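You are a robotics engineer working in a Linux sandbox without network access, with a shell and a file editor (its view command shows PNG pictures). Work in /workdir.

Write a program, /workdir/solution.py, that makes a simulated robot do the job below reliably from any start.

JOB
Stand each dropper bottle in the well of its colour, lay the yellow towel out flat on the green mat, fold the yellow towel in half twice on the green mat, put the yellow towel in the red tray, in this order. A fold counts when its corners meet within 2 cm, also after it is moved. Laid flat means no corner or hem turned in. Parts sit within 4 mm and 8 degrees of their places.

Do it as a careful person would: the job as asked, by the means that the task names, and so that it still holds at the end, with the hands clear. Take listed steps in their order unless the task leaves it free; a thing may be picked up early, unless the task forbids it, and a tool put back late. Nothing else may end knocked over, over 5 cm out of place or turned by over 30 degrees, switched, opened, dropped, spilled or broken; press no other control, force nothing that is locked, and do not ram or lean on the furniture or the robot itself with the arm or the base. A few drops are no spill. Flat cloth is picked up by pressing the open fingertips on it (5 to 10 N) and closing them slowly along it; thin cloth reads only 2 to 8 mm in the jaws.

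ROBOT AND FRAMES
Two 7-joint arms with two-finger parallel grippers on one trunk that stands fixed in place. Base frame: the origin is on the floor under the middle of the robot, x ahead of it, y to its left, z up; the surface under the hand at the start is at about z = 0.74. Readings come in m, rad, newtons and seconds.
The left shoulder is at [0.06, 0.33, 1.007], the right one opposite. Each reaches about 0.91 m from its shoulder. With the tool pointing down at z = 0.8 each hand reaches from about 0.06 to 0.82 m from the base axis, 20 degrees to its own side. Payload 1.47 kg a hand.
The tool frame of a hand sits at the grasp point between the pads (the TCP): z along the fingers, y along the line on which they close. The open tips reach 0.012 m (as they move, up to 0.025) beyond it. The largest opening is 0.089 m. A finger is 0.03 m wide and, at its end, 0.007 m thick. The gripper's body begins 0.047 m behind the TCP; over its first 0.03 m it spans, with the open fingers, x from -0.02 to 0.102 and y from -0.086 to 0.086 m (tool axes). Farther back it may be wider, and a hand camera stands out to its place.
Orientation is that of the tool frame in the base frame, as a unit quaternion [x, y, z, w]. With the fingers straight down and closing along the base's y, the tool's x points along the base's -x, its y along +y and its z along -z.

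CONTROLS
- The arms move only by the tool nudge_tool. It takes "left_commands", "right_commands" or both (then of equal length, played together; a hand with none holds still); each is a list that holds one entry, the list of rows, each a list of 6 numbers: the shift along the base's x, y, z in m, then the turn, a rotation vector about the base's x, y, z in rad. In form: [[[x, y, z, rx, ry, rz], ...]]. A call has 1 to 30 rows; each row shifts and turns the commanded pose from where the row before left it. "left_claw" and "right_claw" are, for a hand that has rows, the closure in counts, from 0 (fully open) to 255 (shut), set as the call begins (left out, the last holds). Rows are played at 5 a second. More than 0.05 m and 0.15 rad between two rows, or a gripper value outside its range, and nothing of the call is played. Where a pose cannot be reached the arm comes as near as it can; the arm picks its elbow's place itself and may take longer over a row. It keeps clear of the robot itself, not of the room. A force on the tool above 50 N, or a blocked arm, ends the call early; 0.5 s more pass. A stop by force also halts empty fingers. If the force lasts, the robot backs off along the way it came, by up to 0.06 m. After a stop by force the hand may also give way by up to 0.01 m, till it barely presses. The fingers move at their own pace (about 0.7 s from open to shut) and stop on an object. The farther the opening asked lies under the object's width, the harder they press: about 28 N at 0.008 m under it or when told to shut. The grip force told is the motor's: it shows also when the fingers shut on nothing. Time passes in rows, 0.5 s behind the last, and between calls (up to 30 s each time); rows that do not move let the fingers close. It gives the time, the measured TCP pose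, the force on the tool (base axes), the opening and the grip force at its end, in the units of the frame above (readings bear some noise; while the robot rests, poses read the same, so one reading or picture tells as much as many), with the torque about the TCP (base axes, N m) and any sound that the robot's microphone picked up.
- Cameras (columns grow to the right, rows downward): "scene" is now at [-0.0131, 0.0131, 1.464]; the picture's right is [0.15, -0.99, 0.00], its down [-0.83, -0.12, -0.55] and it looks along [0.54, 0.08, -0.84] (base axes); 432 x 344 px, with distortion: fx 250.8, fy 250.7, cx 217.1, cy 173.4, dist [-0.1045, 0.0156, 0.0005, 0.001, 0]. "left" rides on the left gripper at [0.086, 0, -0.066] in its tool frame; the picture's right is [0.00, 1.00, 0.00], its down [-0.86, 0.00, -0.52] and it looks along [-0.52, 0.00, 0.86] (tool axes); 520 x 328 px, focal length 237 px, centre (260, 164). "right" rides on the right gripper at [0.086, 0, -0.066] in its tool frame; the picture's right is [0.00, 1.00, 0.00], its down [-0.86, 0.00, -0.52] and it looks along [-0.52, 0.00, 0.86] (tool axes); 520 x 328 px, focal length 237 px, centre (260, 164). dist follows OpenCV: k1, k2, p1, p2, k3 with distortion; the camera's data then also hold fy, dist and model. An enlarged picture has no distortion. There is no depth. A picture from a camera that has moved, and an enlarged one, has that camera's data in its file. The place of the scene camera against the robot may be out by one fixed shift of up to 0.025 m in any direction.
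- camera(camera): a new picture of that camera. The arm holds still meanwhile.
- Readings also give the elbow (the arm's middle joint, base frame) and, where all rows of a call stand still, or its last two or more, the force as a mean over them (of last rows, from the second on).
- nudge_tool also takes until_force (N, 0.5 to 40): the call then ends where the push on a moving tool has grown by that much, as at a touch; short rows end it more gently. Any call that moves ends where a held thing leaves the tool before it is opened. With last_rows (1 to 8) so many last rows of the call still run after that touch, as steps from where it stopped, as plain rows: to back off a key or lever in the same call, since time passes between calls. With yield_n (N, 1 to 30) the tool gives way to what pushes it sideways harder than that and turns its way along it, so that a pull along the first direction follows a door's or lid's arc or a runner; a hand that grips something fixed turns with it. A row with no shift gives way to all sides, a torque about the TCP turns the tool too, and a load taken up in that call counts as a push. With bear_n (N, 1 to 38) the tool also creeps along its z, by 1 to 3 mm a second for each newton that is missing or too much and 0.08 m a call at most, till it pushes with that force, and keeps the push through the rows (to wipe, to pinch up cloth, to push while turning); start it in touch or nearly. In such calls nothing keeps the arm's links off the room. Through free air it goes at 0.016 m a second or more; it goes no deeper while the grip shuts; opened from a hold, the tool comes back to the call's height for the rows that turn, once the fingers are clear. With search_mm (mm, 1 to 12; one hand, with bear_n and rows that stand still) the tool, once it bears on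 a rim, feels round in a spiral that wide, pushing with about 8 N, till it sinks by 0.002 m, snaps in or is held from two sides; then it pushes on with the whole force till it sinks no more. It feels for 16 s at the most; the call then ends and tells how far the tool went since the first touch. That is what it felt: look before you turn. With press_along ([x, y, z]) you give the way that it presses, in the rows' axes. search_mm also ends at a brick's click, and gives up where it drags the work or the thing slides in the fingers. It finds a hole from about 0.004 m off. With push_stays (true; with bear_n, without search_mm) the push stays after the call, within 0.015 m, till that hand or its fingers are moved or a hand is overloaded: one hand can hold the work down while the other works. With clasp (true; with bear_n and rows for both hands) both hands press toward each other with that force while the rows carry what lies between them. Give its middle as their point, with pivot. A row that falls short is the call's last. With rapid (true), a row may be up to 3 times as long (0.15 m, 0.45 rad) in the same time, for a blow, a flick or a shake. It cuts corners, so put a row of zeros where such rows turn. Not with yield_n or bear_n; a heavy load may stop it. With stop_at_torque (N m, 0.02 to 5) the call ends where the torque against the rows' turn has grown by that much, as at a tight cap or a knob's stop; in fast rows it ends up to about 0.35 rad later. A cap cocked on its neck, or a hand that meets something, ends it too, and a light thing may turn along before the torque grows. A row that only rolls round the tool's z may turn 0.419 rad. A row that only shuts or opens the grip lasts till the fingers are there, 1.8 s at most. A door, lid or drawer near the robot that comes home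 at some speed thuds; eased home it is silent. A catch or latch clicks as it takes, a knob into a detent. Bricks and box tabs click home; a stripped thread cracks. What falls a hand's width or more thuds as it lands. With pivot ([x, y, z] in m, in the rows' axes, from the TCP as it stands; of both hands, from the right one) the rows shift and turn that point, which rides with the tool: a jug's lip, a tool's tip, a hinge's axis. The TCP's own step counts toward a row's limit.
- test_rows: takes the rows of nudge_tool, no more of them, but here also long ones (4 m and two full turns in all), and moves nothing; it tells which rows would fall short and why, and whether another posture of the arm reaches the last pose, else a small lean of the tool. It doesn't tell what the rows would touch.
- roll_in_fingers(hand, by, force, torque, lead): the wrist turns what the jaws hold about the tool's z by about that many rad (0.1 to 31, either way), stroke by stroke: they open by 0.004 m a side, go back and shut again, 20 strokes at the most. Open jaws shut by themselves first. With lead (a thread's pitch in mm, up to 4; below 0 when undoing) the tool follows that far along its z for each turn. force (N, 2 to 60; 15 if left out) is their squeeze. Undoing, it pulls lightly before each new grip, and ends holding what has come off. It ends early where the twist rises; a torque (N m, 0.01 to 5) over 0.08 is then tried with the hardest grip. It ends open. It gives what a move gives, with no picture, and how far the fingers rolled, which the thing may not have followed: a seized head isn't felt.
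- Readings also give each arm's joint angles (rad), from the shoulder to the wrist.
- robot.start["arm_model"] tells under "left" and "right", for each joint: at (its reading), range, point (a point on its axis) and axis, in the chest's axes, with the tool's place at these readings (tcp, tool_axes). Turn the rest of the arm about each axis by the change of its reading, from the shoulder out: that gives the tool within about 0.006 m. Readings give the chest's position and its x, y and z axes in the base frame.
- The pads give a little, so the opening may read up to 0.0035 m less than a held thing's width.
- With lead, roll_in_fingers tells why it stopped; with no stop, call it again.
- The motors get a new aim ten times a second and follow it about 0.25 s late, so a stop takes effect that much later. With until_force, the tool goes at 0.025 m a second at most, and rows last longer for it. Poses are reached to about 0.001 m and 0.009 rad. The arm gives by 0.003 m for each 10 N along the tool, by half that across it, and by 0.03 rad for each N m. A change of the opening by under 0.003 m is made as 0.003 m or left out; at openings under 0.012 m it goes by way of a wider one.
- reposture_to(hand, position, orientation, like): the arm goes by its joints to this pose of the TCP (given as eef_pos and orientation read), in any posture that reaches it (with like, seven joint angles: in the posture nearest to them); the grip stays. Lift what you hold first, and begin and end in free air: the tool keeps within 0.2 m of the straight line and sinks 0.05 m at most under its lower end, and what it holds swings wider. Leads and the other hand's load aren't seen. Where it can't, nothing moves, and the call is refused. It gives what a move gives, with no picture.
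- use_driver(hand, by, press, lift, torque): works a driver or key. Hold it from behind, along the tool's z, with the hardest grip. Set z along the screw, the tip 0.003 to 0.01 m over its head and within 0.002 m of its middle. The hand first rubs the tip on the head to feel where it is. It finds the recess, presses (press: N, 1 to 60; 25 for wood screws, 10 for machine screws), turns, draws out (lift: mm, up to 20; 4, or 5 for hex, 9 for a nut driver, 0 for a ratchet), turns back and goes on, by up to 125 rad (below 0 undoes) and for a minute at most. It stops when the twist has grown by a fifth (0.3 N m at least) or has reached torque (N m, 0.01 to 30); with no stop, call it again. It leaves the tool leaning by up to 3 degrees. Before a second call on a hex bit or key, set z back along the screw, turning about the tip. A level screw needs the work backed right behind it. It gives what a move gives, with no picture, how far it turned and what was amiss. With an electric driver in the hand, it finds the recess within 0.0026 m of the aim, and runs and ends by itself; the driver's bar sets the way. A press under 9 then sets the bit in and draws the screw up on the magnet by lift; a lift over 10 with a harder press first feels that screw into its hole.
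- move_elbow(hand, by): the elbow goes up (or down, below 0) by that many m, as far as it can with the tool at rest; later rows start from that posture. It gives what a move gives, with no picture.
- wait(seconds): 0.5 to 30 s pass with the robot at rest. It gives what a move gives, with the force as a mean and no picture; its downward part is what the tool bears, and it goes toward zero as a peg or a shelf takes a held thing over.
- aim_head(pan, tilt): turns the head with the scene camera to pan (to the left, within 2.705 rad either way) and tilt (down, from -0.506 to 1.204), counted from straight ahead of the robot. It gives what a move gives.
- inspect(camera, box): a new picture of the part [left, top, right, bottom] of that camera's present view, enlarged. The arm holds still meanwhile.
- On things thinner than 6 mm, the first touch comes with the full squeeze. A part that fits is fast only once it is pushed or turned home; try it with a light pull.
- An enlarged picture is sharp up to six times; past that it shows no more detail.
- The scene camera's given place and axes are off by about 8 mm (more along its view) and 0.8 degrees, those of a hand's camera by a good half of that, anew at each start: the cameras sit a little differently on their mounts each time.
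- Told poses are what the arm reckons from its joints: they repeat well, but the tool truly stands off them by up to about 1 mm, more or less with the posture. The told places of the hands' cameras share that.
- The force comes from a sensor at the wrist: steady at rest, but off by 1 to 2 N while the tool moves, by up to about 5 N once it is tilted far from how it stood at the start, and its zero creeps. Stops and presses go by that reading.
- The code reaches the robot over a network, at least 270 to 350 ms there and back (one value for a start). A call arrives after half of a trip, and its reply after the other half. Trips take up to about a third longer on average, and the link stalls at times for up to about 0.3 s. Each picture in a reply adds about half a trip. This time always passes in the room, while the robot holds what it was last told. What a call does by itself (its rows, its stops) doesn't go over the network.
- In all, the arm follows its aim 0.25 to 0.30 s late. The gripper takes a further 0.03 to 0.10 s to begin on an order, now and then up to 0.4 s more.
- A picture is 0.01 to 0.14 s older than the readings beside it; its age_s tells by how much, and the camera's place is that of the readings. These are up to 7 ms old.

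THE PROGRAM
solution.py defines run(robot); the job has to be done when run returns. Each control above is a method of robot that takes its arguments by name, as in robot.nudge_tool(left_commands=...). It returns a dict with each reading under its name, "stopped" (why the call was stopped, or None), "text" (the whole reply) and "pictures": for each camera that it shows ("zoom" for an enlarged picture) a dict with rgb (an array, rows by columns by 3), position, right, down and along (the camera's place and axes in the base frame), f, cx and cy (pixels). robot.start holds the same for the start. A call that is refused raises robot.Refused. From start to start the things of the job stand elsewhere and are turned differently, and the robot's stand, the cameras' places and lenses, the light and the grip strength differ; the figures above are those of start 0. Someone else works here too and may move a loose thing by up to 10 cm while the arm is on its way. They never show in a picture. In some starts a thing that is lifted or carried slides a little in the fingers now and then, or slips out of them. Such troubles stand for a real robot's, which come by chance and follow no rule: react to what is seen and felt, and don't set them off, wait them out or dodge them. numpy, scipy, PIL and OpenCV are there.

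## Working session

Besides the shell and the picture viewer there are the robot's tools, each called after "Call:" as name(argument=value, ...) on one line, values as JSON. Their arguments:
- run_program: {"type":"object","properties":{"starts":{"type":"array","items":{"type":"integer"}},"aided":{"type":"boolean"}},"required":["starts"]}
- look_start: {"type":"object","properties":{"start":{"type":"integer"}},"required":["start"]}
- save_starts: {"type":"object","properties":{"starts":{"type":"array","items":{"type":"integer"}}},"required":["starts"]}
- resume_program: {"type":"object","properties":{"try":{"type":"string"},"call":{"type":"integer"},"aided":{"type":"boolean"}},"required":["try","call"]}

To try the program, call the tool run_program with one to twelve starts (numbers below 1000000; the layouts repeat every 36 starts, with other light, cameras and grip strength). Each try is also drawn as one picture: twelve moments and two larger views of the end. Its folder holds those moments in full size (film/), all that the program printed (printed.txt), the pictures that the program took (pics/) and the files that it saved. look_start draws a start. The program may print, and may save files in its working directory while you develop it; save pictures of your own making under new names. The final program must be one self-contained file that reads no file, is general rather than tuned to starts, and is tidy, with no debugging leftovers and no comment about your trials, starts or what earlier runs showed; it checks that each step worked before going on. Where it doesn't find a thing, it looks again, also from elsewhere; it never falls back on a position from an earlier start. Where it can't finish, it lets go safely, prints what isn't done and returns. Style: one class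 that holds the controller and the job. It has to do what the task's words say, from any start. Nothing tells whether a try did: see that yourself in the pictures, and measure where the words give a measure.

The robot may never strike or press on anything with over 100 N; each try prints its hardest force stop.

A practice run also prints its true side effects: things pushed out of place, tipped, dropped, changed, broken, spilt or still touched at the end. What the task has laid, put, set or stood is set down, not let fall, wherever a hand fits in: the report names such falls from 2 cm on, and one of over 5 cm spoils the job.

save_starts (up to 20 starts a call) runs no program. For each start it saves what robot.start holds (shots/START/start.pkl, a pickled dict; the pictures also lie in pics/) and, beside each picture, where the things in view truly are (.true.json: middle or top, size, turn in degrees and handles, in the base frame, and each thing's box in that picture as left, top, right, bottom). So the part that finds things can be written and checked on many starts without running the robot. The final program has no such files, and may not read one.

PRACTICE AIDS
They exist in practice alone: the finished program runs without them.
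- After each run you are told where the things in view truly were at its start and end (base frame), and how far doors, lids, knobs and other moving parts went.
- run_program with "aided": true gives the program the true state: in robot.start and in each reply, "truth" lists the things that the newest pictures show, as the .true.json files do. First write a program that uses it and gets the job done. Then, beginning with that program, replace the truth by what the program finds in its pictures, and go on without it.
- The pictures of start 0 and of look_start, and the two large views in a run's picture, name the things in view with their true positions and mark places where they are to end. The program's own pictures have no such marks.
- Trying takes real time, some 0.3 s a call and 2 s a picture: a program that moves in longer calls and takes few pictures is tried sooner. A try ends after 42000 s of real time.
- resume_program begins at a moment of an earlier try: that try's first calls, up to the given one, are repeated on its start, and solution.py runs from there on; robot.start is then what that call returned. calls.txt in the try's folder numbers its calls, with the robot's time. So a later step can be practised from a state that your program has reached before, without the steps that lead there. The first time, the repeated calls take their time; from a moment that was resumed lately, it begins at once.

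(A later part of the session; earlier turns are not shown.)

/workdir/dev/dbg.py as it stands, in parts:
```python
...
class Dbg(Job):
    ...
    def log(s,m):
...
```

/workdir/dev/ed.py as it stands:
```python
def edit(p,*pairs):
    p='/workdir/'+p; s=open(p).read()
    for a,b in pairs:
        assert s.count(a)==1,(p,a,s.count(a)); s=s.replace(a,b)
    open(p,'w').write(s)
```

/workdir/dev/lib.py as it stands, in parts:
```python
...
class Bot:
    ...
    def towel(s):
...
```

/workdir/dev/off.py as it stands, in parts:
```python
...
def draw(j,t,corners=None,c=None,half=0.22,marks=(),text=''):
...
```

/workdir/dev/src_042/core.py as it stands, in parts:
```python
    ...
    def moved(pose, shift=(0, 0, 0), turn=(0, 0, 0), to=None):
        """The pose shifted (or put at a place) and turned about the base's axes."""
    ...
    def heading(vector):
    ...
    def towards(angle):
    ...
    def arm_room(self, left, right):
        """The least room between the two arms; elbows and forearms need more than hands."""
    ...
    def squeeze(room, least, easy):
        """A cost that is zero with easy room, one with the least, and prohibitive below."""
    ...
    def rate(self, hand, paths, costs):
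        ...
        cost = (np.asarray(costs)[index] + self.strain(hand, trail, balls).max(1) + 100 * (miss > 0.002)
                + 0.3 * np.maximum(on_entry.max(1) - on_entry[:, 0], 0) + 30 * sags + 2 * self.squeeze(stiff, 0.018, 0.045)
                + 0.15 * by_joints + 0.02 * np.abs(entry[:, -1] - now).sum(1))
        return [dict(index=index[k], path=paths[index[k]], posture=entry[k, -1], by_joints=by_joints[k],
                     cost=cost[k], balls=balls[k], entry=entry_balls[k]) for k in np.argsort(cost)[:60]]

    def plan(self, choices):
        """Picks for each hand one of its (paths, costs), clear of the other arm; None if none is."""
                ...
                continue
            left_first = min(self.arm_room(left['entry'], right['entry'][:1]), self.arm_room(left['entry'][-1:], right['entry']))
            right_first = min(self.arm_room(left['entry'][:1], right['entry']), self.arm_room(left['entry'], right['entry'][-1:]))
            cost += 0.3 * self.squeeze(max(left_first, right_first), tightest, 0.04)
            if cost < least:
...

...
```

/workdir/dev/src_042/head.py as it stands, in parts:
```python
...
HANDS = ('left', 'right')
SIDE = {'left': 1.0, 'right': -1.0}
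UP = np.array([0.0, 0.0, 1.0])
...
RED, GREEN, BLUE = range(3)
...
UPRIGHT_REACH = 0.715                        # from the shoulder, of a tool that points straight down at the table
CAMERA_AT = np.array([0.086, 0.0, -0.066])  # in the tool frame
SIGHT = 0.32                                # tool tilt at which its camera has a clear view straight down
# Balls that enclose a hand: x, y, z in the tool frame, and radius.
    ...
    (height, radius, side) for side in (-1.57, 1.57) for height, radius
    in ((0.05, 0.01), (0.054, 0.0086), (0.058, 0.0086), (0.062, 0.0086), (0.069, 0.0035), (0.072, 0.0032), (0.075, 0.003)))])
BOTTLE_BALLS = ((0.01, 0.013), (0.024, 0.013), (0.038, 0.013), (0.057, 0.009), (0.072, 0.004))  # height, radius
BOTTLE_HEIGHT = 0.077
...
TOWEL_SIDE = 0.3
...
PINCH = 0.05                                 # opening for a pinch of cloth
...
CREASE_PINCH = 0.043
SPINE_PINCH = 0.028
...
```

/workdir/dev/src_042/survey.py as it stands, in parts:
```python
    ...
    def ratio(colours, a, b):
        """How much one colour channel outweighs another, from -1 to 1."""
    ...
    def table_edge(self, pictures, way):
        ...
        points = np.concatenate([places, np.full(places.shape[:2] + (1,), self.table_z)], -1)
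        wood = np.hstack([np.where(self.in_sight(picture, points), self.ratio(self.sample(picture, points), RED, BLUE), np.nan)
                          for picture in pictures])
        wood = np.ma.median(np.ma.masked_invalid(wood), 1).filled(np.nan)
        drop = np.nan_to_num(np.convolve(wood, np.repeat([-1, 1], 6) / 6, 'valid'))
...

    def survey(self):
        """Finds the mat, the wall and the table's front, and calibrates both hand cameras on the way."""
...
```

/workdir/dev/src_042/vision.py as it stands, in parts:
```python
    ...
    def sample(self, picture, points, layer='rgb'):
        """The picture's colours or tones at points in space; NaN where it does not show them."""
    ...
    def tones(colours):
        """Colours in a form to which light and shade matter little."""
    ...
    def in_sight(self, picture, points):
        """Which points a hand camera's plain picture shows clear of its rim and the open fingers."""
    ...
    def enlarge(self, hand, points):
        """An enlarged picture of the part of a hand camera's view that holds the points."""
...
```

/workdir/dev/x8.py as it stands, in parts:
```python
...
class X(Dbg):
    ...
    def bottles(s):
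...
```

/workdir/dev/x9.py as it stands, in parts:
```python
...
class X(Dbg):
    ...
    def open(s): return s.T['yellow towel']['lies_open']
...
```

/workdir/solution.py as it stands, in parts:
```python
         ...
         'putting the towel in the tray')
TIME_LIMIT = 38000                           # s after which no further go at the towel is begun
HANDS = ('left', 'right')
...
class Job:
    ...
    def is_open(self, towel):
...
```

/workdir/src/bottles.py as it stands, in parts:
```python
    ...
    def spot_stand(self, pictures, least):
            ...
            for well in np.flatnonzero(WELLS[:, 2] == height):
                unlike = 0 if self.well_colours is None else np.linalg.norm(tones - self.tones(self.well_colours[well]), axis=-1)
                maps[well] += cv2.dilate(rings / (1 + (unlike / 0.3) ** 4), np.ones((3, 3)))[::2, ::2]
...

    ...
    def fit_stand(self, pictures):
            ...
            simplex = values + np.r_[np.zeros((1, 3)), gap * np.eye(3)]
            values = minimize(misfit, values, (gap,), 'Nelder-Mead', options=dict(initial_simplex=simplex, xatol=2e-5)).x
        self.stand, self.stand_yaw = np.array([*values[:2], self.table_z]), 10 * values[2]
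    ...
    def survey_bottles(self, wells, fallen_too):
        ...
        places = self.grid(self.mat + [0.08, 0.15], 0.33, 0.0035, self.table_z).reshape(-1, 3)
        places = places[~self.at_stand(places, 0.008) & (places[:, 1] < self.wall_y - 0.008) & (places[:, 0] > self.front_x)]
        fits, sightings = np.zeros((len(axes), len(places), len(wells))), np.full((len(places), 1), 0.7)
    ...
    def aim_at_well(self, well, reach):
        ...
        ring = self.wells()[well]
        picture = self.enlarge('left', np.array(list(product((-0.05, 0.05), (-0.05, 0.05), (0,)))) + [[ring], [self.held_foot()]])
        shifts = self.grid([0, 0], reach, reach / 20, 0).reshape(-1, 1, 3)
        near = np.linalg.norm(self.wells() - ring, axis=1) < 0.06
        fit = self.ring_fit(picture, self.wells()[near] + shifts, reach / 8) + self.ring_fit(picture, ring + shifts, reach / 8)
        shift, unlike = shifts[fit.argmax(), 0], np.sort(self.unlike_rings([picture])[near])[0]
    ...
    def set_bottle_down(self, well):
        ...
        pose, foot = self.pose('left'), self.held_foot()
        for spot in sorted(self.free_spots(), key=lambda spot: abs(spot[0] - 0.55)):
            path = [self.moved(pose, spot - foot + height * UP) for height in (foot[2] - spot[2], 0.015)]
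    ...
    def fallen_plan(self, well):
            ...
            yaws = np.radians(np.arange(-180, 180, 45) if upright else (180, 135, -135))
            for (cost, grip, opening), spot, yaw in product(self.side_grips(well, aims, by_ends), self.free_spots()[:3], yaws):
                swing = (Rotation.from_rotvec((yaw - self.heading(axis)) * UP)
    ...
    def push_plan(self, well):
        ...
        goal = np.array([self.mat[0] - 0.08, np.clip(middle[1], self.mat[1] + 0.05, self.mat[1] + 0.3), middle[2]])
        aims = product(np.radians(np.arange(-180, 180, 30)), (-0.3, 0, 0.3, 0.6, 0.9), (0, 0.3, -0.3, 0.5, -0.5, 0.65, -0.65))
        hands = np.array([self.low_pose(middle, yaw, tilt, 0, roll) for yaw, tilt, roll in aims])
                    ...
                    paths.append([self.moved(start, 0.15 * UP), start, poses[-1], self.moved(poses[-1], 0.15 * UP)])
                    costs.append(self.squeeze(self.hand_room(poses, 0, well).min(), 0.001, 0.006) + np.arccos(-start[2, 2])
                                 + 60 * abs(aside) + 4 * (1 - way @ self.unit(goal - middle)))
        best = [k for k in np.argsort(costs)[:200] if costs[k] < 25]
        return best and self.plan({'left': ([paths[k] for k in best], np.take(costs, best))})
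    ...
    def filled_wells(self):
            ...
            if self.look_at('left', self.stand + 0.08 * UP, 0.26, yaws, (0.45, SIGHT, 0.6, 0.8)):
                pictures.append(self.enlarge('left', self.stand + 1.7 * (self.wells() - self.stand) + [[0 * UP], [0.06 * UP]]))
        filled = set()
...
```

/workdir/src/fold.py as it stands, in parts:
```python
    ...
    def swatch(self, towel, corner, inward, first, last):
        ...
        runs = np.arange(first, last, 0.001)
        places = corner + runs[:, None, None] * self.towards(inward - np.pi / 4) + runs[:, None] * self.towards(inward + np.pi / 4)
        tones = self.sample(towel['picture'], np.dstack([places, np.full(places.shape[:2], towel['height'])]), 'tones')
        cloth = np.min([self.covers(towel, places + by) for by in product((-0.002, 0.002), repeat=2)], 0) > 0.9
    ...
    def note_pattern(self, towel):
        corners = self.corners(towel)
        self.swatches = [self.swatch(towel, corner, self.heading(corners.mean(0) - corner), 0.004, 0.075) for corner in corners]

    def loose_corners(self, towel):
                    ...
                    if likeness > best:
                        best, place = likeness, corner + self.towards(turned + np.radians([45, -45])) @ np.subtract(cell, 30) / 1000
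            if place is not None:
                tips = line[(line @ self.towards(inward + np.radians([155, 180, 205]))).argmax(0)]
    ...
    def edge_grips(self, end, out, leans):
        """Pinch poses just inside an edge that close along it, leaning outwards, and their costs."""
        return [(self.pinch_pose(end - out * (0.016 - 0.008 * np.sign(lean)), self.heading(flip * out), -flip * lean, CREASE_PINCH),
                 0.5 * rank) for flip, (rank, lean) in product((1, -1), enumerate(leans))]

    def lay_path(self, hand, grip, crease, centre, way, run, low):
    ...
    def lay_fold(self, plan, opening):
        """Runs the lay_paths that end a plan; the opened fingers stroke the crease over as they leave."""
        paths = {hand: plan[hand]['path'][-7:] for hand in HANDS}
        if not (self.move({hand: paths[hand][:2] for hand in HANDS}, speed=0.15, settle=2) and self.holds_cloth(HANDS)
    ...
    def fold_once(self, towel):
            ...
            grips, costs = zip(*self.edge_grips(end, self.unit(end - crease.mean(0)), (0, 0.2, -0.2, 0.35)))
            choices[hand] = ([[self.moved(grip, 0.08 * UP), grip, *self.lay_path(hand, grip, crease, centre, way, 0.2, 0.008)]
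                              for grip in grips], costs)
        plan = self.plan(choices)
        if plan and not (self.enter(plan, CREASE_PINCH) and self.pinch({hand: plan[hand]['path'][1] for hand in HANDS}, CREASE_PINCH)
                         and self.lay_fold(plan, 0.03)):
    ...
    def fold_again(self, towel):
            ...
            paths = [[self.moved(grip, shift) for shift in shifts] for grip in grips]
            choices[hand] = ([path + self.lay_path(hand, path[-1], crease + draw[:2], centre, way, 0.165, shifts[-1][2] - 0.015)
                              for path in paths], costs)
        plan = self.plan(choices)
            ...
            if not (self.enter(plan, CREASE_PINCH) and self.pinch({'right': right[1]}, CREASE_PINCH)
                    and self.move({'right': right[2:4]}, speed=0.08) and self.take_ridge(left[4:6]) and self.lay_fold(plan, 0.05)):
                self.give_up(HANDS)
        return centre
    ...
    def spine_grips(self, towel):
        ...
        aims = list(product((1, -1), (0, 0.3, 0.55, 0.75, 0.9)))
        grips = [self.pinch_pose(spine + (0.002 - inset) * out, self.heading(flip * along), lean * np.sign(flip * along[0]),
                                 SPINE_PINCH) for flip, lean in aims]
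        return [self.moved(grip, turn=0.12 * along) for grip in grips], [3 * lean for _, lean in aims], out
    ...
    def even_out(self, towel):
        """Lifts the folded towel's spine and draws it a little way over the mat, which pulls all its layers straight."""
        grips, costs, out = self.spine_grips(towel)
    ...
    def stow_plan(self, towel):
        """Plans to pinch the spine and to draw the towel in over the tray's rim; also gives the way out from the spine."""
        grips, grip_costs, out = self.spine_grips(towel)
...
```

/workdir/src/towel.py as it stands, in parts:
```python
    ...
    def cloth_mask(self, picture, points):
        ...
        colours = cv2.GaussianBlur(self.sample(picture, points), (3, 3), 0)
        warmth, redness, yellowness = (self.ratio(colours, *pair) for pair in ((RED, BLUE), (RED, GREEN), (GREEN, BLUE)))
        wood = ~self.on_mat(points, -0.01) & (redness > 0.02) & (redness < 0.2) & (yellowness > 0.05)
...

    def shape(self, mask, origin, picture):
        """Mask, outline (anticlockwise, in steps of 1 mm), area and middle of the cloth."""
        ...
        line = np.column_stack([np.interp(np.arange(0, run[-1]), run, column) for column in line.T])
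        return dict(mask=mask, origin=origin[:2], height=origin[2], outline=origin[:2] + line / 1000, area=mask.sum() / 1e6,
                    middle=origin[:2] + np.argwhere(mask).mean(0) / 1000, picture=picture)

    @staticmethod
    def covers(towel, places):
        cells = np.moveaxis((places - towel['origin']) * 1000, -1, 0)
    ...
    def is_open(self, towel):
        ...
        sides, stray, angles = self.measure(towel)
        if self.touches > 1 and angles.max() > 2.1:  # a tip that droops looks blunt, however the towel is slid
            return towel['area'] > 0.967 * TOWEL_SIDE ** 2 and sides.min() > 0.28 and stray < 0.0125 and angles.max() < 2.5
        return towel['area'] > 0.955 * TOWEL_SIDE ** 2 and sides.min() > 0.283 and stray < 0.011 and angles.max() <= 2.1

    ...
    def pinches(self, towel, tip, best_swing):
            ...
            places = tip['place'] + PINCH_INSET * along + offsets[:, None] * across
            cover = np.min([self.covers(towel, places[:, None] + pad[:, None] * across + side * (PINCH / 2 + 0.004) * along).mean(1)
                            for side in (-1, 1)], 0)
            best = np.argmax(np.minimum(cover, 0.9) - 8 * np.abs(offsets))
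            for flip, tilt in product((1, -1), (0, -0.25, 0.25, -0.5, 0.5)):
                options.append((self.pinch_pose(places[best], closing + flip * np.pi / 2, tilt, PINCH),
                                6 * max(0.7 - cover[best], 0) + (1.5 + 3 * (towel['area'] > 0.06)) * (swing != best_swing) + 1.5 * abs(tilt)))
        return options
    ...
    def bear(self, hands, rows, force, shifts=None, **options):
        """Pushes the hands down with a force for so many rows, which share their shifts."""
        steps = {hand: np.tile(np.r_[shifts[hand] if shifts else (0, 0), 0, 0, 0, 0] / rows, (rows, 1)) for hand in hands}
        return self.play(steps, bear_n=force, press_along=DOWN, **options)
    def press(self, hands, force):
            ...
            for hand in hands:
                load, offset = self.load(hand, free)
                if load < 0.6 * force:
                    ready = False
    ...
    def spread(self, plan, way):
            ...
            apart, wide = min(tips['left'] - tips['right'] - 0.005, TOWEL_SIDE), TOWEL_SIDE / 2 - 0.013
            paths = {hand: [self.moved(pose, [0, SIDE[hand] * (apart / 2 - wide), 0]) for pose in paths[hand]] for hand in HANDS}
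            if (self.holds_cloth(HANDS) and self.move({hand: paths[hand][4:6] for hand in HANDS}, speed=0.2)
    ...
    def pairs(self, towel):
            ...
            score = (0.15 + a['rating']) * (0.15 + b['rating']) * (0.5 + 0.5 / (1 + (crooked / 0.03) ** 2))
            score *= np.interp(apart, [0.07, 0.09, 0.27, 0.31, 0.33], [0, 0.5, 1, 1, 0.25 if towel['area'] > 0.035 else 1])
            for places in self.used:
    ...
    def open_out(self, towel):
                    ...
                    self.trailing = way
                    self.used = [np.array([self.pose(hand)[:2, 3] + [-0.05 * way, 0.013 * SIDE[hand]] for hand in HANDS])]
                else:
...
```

```bash
cd /workdir; cp solution.py dev/pre_tidy.py; python3 - <<'EOF'
import sys; sys.path.insert(0,'dev')
from ed import edit
edit('src/head.py',("""    in ((0.05, 0.01), (0.054, 0.0086), (0.058, 0.0086), (0.062, 0.0086), (0.069, 0.0035), (0.072, 0.0032), (0.075, 0.003)))])""",
"""    in ((0.05, 0.01), (0.054, 0.0086), (0.058, 0.0086), (0.062, 0.0086), (0.069, 0.0035), (0.072, 0.0032),
        (0.075, 0.003)))])"""),
("CAMERA_AT = np.array([0.086, 0.0, -0.066])  # in","CAMERA_AT = np.array([0.086, 0.0, -0.066])   # in"),
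("SIGHT = 0.32                                # tool","SIGHT = 0.32                                 # tool"))
edit('src/core.py',("""0) + 30 * sags + 2 * self.squeeze(stiff, 0.018, 0.045)
                + 0.15 * by_joints + 0.02""","""0) + 30 * sags
                + 2 * self.squeeze(stiff, 0.018, 0.045) + 0.15 * by_joints
                + 0.02"""),
("right['entry'][:1]), self.arm_room(left['entry'][-1:]","right['entry'][:1]),\n                             self.arm_room(left['entry'][-1:]"),
("right['entry']), self.arm_room(left['entry'], right['entry'][-1:]))","right['entry']),\n                              self.arm_room(left['entry'], right['entry'][-1:]))"))
edit('src/survey.py',("""np.where(self.in_sight(picture, points), self.ratio(self.sample(picture, points), RED, BLUE), np.nan)
                          for picture in pictures])""","""np.where(self.in_sight(picture, points),
                                   self.ratio(self.sample(picture, points), RED, BLUE), np.nan)
                          for picture in pictures])"""))
import re
def wrap(f,old,cut,extra=None):
    "break the line holding old before cut, aligned to the innermost open bracket"
    s=open(f).read(); L=s.split('\n'); hits=[i for i,l in enumerate(L) if old in l]; assert len(hits)==1,(old,hits)
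    l=L[hits[0]]; k=l.index(cut,l.index(old) if l.index(old)<=l.rindex(cut) else 0); st=[]
    for i,ch in enumerate(l[:k]):
        if ch in '([{': st.append(i)
        elif ch in ')]}' and st: st.pop()
    ind=st[-1]+1 if st else len(l)-len(l.lstrip())
    L[hits[0]:hits[0]+1]=[l[:k].rstrip(),' '*(extra if extra is not None else ind)+l[k:]]; open(f,'w').write('\n'.join(L))
B,T,F='src/bottles.py','src/towel.py','src/fold.py'
edit(B,("unlike = 0 if self.well_colours is None else np.linalg.norm(tones - self.tones(self.well_colours[well]), axis=-1)","unlike = (0 if self.well_colours is None else np.linalg.norm(tones - self.tones(self.well_colours[well]), axis=-1))"),
("fit = self.ring_fit(picture, self.wells()[near] + shifts, reach / 8) + self.ring_fit(picture, ring + shifts, reach / 8)","fit = (self.ring_fit(picture, self.wells()[near] + shifts, reach / 8) + self.ring_fit(picture, ring + shifts, reach / 8))"))
wrap(B,"unlike = (0 if","else np.linalg")
wrap(B,"values = minimize(","options=dict")
wrap(B,"places = places[~self.at_stand","& (places[:, 0]")
wrap(B,"picture = self.enlarge('left', np.array(list(product((-0.05","+ [[ring]")
wrap(B,"fit = (self.ring_fit","+ self.ring_fit(picture, ring")
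wrap(B,"for (cost, grip, opening), spot, yaw","self.free_spots()")
wrap(B,"aims = product(np.radians(np.arange(-180, 180, 30))","(0, 0.3, -0.3, 0.5")
edit(B,("""0.001, 0.006) + np.arccos(-start[2, 2])
                                 + 60 * abs(aside) + 4""","""0.001, 0.006)
                                 + np.arccos(-start[2, 2]) + 60 * abs(aside)
                                 + 4"""))
wrap(B,"pictures.append(self.enlarge('left', self.stand + 1.7","+ [[0 * UP]")
wrap(T,"warmth, redness, yellowness","for pair in")
edit(T,("""line / 1000, area=mask.sum() / 1e6,
                    middle=""","""line / 1000,
                    area=mask.sum() / 1e6, middle="""),
("    def shape(self, mask, origin, picture):","    @staticmethod\n    def shape(mask, origin, picture):"),
("""        if self.touches > 1 and angles.max() > 2.1:  # a tip that droops looks blunt, however the towel is slid
            return towel['area'] > 0.967 * TOWEL_SIDE ** 2 and sides.min() > 0.28 and stray < 0.0125 and angles.max() < 2.5
        return towel['area'] > 0.955 * TOWEL_SIDE ** 2 and sides.min() > 0.283 and stray < 0.011 and angles.max() <= 2.1""",
"""        share, bluntest = towel['area'] / TOWEL_SIDE ** 2, angles.max()
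        if self.touches > 1 and bluntest > 2.1:  # a tip that droops looks blunt, however the towel is slid
            return share > 0.967 and sides.min() > 0.28 and stray < 0.0125 and bluntest < 2.5
        return share > 0.955 and sides.min() > 0.283 and stray < 0.011 and bluntest <= 2.1"""),
("""            cover = np.min([self.covers(towel, places[:, None] + pad[:, None] * across + side * (PINCH / 2 + 0.004) * along).mean(1)
                            for side in (-1, 1)], 0)
            best = np.argmax(np.minimum(cover, 0.9) - 8 * np.abs(offsets))
""","""            pads = places[:, None] + pad[:, None] * across
            cover = np.min([self.covers(towel, pads + side * (PINCH / 2 + 0.004) * along).mean(1)
                            for side in (-1, 1)], 0)
            best = np.argmax(np.minimum(cover, 0.9) - 8 * np.abs(offsets))
            cost = 6 * max(0.7 - cover[best], 0) + (1.5 + 3 * (towel['area'] > 0.06)) * (swing != best_swing)
"""),
("6 * max(0.7 - cover[best], 0) + (1.5 + 3 * (towel['area'] > 0.06)) * (swing != best_swing) + 1.5 * abs(tilt)))","cost + 1.5 * abs(tilt)))"),
("""                    load, offset = self.load(hand, free)
                    rows[hand][0, 3:] = 0.03""","""                    _, offset = self.load(hand, free)
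                    rows[hand][0, 3:] = 0.03"""))
wrap(T,"steps = {hand: np.tile","for hand in hands")
wrap(T,"paths = {hand: [self.moved(pose, [0, SIDE","for hand in HANDS")
wrap(T,"score *= np.interp","[0, 0.5, 1, 1")
wrap(T,"self.used = [np.array([self.pose","for hand in HANDS")
edit(F,("""        places = corner + runs[:, None, None] * self.towards(inward - np.pi / 4) + runs[:, None] * self.towards(inward + np.pi / 4)
""","""        places = (corner + runs[:, None, None] * self.towards(inward - np.pi / 4)
                  + runs[:, None] * self.towards(inward + np.pi / 4))
"""),
("""                        best, place = likeness, corner + self.towards(turned + np.radians([45, -45])) @ np.subtract(cell, 30) / 1000
""","""                        hems = self.towards(turned + np.radians([45, -45]))
                        best, place = likeness, corner + hems @ np.subtract(cell, 30) / 1000
"""),
("""        return [(self.pinch_pose(end - out * (0.016 - 0.008 * np.sign(lean)), self.heading(flip * out), -flip * lean, CREASE_PINCH),
                 0.5 * rank) for flip""","""        return [(self.pinch_pose(end - out * (0.016 - 0.008 * np.sign(lean)), self.heading(flip * out), -flip * lean,
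                                 CREASE_PINCH), 0.5 * rank)
                for flip"""),
("""            choices[hand] = ([[self.moved(grip, 0.08 * UP), grip, *self.lay_path(hand, grip, crease, centre, way, 0.2, 0.008)]
                              for grip in grips], costs)""","""            choices[hand] = ([[self.moved(grip, 0.08 * UP), grip,
                               *self.lay_path(hand, grip, crease, centre, way, 0.2, 0.008)] for grip in grips], costs)"""),
("CREASE_PINCH) and self.pinch({hand: plan[hand]['path'][1] for","CREASE_PINCH)\n                         and self.pinch({hand: plan[hand]['path'][1] for"),
("""            choices[hand] = ([path + self.lay_path(hand, path[-1], crease + draw[:2], centre, way, 0.165, shifts[-1][2] - 0.015)
""","""            low = shifts[-1][2] - 0.015
            choices[hand] = ([path + self.lay_path(hand, path[-1], crease + draw[:2], centre, way, 0.165, low)
"""),
("self.take_ridge(left[4:6]) and self.lay_fold","self.take_ridge(left[4:6])\n                    and self.lay_fold"),
("""self.heading(flip * along), lean * np.sign(flip * along[0]),
                                 SPINE_PINCH)""","""self.heading(flip * along),
                                 lean * np.sign(flip * along[0]), SPINE_PINCH)"""),
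("Lifts the folded towel's spine and draws it a little way over the mat, which pulls all its layers straight.","Lifts the folded towel's spine and draws it a little way over the mat, which pulls its layers straight."),
("Plans to pinch the spine and to draw the towel in over the tray's rim; also gives the way out from the spine.","Plans to pinch the spine and to draw the towel in over the tray's rim; also gives the spine's way out."))
EOF
python3 dev/build.py; python3 - <<'EOF'
import ast
def defs(f):
    t=ast.parse(open(f).read()); c=[n for n in t.body if isinstance(n,ast.ClassDef)][0]
    return {n.name:ast.dump(n) for n in c.body if isinstance(n,ast.FunctionDef)}|{'top':''.join(ast.dump(n) for n in t.body if n is not c)}
a,b=defs('/workdir/dev/pre_tidy.py'),defs('/workdir/solution.py'); print([k for k in a if a[k]!=b[k]])
print([ (len(l),l.strip()[:60]) for l in open('/workdir/solution.py') if len(l)>121])
EOF
cat src/vision.py | head -90
```

```text
['shape', 'is_open', 'pinches', 'work_finger', 'loose_corners', 'fold_again', 'even_out', 'stow_plan']
[(129, 'self.swatches = [self.swatch(towel, corner, self.heading(cor')]

    # ----------------------------------------------------------------- vision

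    def shoot(self, camera, box=None):
        """A new picture, with its camera's told frame (right, down, along, place)."""
        if box is None:
            picture = self.call('camera', camera=camera)['pictures'][camera]
        else:
            picture = self.call('inspect', camera=camera, box=[int(v) for v in box])['pictures']['zoom']
        told = np.eye(4)
        told[:3, :3] = Rotation.from_matrix(
            np.column_stack([picture[key] for key in ('right', 'down', 'along')])).as_matrix()
        told[:3, 3] = picture['position']
        return dict(picture, told=told, camera=camera, tones=self.tones(picture['rgb']))

    def eye(self, picture):
        """Where the picture's camera truly stood."""
        return picture['told'] @ self.mount.get(picture['camera'], np.eye(4))

    def project(self, picture, points):
        eye = self.eye(picture)
        local = (np.asarray(points) - eye[:3, 3]) @ eye[:3, :3]
        flat = local[..., :2] / np.maximum(local[..., 2:], 1e-3)
        if 'dist' in picture:
            radius = np.minimum((flat ** 2).sum(-1, keepdims=True), 3.0)
            flat = flat * (1 + picture['dist'][0] * radius + picture['dist'][1] * radius ** 2)
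        return flat * picture['f'] + [picture['cx'] - 0.5, picture['cy'] - 0.5]

    def cast(self, picture, pixels, height):
        """Where the rays through pixels of an undistorted picture meet a level plane."""
        eye = self.eye(picture)
        flat = (np.asarray(pixels, float) - [picture['cx'] - 0.5, picture['cy'] - 0.5]) / picture['f']
        rays = np.concatenate([flat, np.ones(flat.shape[:-1] + (1,))], -1) @ eye[:3, :3].T
        return eye[:3, 3] + rays * (height - eye[2, 3]) / rays[..., 2:]

    def sample(self, picture, points, layer='rgb'):
        """The picture's colours or tones at points in space; NaN where it does not show them."""
        image = np.asarray(picture[layer], np.float32)
        pixels = self.project(picture, points).astype(np.float32)
        grid = pixels.reshape(-1, pixels.shape[-2], 2)
        values = cv2.remap(image, grid[..., 0], grid[..., 1], cv2.INTER_LINEAR,
                           borderMode=cv2.BORDER_CONSTANT, borderValue=(np.nan,) * 4)
        return values.reshape(pixels.shape[:-1] + image.shape[2:])

    @staticmethod
    def tones(colours):
        """Colours in a form to which light and shade matter little."""
        logs = np.log(np.maximum(np.float32(colours), 0) + 8)
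        return logs - 0.65 * logs.mean(-1, keepdims=True)

    def in_sight(self, picture, points):
        """Which points a hand camera's plain picture shows clear of its rim and the open fingers."""
        u, v = np.moveaxis(self.project(picture, points) - [picture['cx'], picture['cy']], -1, 0)
        return ((np.abs(u) < picture['cx'] - 4) & (np.abs(v) < picture['cy'] - 4)
                & ((v < 0.18 * picture['f']) | (np.abs(u) < 0.3 * picture['f'])))

    @staticmethod
    def grid(centre, half, cell, height):
        """Points of a level raster: rows run along x, columns along y."""
        half = np.broadcast_to(half, 2)
        x, y = (centre[k] + np.arange(-half[k], half[k], cell) for k in (0, 1))
        return np.stack([*np.meshgrid(x, y, indexing='ij'), np.full((len(x), len(y)), height)], -1)

    def vantage(self, target, distance, yaw, tilt):
        """The tool pose whose camera has the target in the clear part of its view."""
        pose = self.frame(target, yaw, tilt)
        sight = np.array([-np.sin(SIGHT), 0, np.cos(SIGHT)])
        return self.moved(pose, -pose[:3, :3] @ (CAMERA_AT + distance * sight))

    def look_at(self, hand, target, distance, yaws=(0.0,), tilts=(SIGHT,)):
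        """Aims a hand's camera, preferring the yaws and tilts named first."""
        choices = list(product(enumerate(yaws), enumerate(tilts)))
        poses = [self.vantage(target, distance, yaw, tilt) for (_, yaw), (_, tilt) in choices]
        return self.travel(hand, poses, [0.4 * (i + j) for (i, _), (j, _) in choices], opening=JAW_SPAN)

    def enlarge(self, hand, points):
        """An enlarged picture of the part of a hand camera's view that holds the points."""
        lens = self.lens[hand]
        told = self.pose(hand) @ lens['told']
        pixels = self.project(dict(lens, told=told), points).reshape(-1, 2)
        size = np.array(lens['rgb'].shape[1::-1])
        half = size * np.clip((np.ptp(pixels, axis=0) / size).max() / 2, 1 / 12, 1 / 2)
        middle = np.clip((pixels.min(0) + pixels.max(0)) / 2, half, size - half)
        return self.shoot(hand, [*(middle - half), *(middle + half)])

    def read_lens(self, hand):
        """A hand camera's data, with its told frame in the tool's."""
        picture = self.shoot(hand)
        return dict(picture, told=np.linalg.inv(self.pose(hand)) @ picture['told'])
```

```bash
cd /workdir; python3 - <<'EOF'
import sys; sys.path.insert(0,'dev')
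from ed import edit
edit('src/fold.py',("0.004, 0.075) for corner in corners]","0.004, 0.075)\n                         for corner in corners]"))
EOF
python3 dev/build.py; cat > dev/tr.py <<'EOF'
import sys,glob,re,pickle,numpy as np
def load(src): ns={}; exec(src,ns); return ns['Job']
P=('head','core','vision','survey','bottles','towel','fold','tail')
New=load(open('/workdir/solution.py').read()); Old=load(''.join(open(f'/workdir/dev/src_042/{p}.py').read() for p in P))
flips=0
for run in sorted(glob.glob('/workdir/runs/042_start*')):
    f1={int(l[1:].split()[0]) for l in open(run+'/log.txt') if 'FOLD1' in l}
    J=[c.__new__(c) for c in (Old,New)]
    for j in J: j.swatches=[]; j.touches=2; j.evened=True; j.goes=1
    for f in sorted(glob.glob(run+'/d*_towel.pkl')):
        d=pickle.load(open(f,'rb')); t=d['towel']; t['picture']['tones']=New.tones(t['picture']['rgb']); out=[]
        for j in J:
            j.mat,j.mat_size,j.mat_yaw,j.mat_z,j.wall_y=d['geo']; j.mount=d['mount']
            if any(0<n-d['n']<3 for n in f1): j.note_pattern(t)
            h=bool(j.swatches) and j.is_halved(t); q=bool(j.swatches) and j.is_quartered(t)
            out.append(dict(open=bool(j.is_open(t)),half=bool(h),quart=bool(q),est=[round(c['gap']*1000) for c in j.loose_corners(t)] if j.swatches and t['area']<0.047 and (h or q) else None,
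              pt=np.round(1000*(j.crease_ends(t,1) if h else j.spine(t,.6)[0] if q else j.crease_ends(t,0) if j.is_open(t) else np.zeros(2)))))
        a,b=out
        same=all(a[k]==b[k] for k in ('open','half','quart'))
        if not same or a['half'] or a['quart'] or a['open']:
            print(run[-2:].strip('t'),d['n'],'' if same else 'FLIP',[k for k in ('open','half','quart') if b[k]],a['est'],b['est'],(b['pt']-a['pt']).ravel().astype(int).tolist() if same else b['pt'].tolist())
EOF
python3 dev/tr.py
```

```text
0 247  ['open'] None None [0, 0, 0, 0]
0 266  ['half'] [3, 3] [4, 3] [0, 0, 0, 0]
0 293  ['quart'] [8] [8] [0, 0]
0 309  ['quart'] [10] [10] [0, 0]
0 335  ['quart'] [6] [6] [0, 0]
11 150  ['open'] None None [0, 0, 0, 0]
11 164  ['open'] None None [0, 0, 0, 0]
11 176  ['open'] None None [0, 0, 0, 0]
11 195 FLIP ['half'] None [3, 5] [[648.0, 75.0], [501.0, 76.0]]
11 250  ['open'] None None [0, 0, 0, 0]
11 264  ['open'] None None [0, 0, 0, 0]
14 111  ['open'] None None [0, 0, 0, 0]
14 123  ['open'] None None [0, 0, 0, 0]
14 141  ['half'] [3, 9] [3, 8] [1, -2, 0, 0]
14 168  ['quart'] [3] [3] [0, 0]
14 185  ['quart'] [4] [4] [0, 0]
14 209  ['quart'] [9] [9] [0, 0]
18 193  ['open'] None None [0, 1, 0, 0]
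18 205  ['open'] None None [0, 0, 0, 0]
18 218  ['open'] None None [0, 0, 0, 0]
2 326  ['open'] None None [0, 0, 0, 0]
2 343  ['open'] None None [0, 0, 0, 0]
2 358  ['open'] None None [0, 0, 0, 0]
2 376  ['half'] [3, 13] [4, 13] [0, -4, 0, 0]
34 367  ['open'] None None [0, 0, 0, 0]
34 387  ['half'] [5, 9] [4, 9] [0, 0, 0, 0]
34 414  ['quart'] [13] [13] [0, 0]
34 430  ['quart'] [12] [12] [0, 0]
34 454  ['quart'] [14] [14] [0, 0]
6 179  ['open'] None None [0, 0, 0, 0]
6 195  ['open'] None None [0, 0, 0, 0]
6 214  ['half'] [2, 4] [2, 4] [0, 0, 0, 0]
6 241  ['quart'] [12] [12] [0, 0]
6 260  ['quart'] [10] [10] [0, 0]
6 286  ['quart'] [9] [9] [0, 0]
7 272  ['open'] None None [0, 0, 0, 0]
7 293 FLIP ['half'] None [12, 2] [[684.0, 72.0], [540.0, 72.0]]
9 179  ['open'] None None [0, 0, 0, 0]
9 193  ['open'] None None [0, 0, 0, 0]
9 214  ['half'] [4, 4] [4, 4] [0, -1, 0, 0]
9 242  ['quart'] [6] [5] [0, 0]
9 259  ['quart'] [8] [8] [0, 0]
9 286  ['quart'] [7] [7] [0, -1]
```

```bash
cd /workdir; cp solution.py dev/final_candidate.py; cp -r src dev/src_043; sed -i 's/^TIME_LIMIT = 38000 /TIME_LIMIT = 10200 /' solution.py; grep -n "^TIME_LIMIT" solution.py; python3 -c "import solution; print(solution.Job)"; grep -cE "truth|pickle|open\('" solution.py
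```

```text
14:TIME_LIMIT = 10200                           # s after which no further go at the towel is begun
<class 'solution.Job'>
0
```

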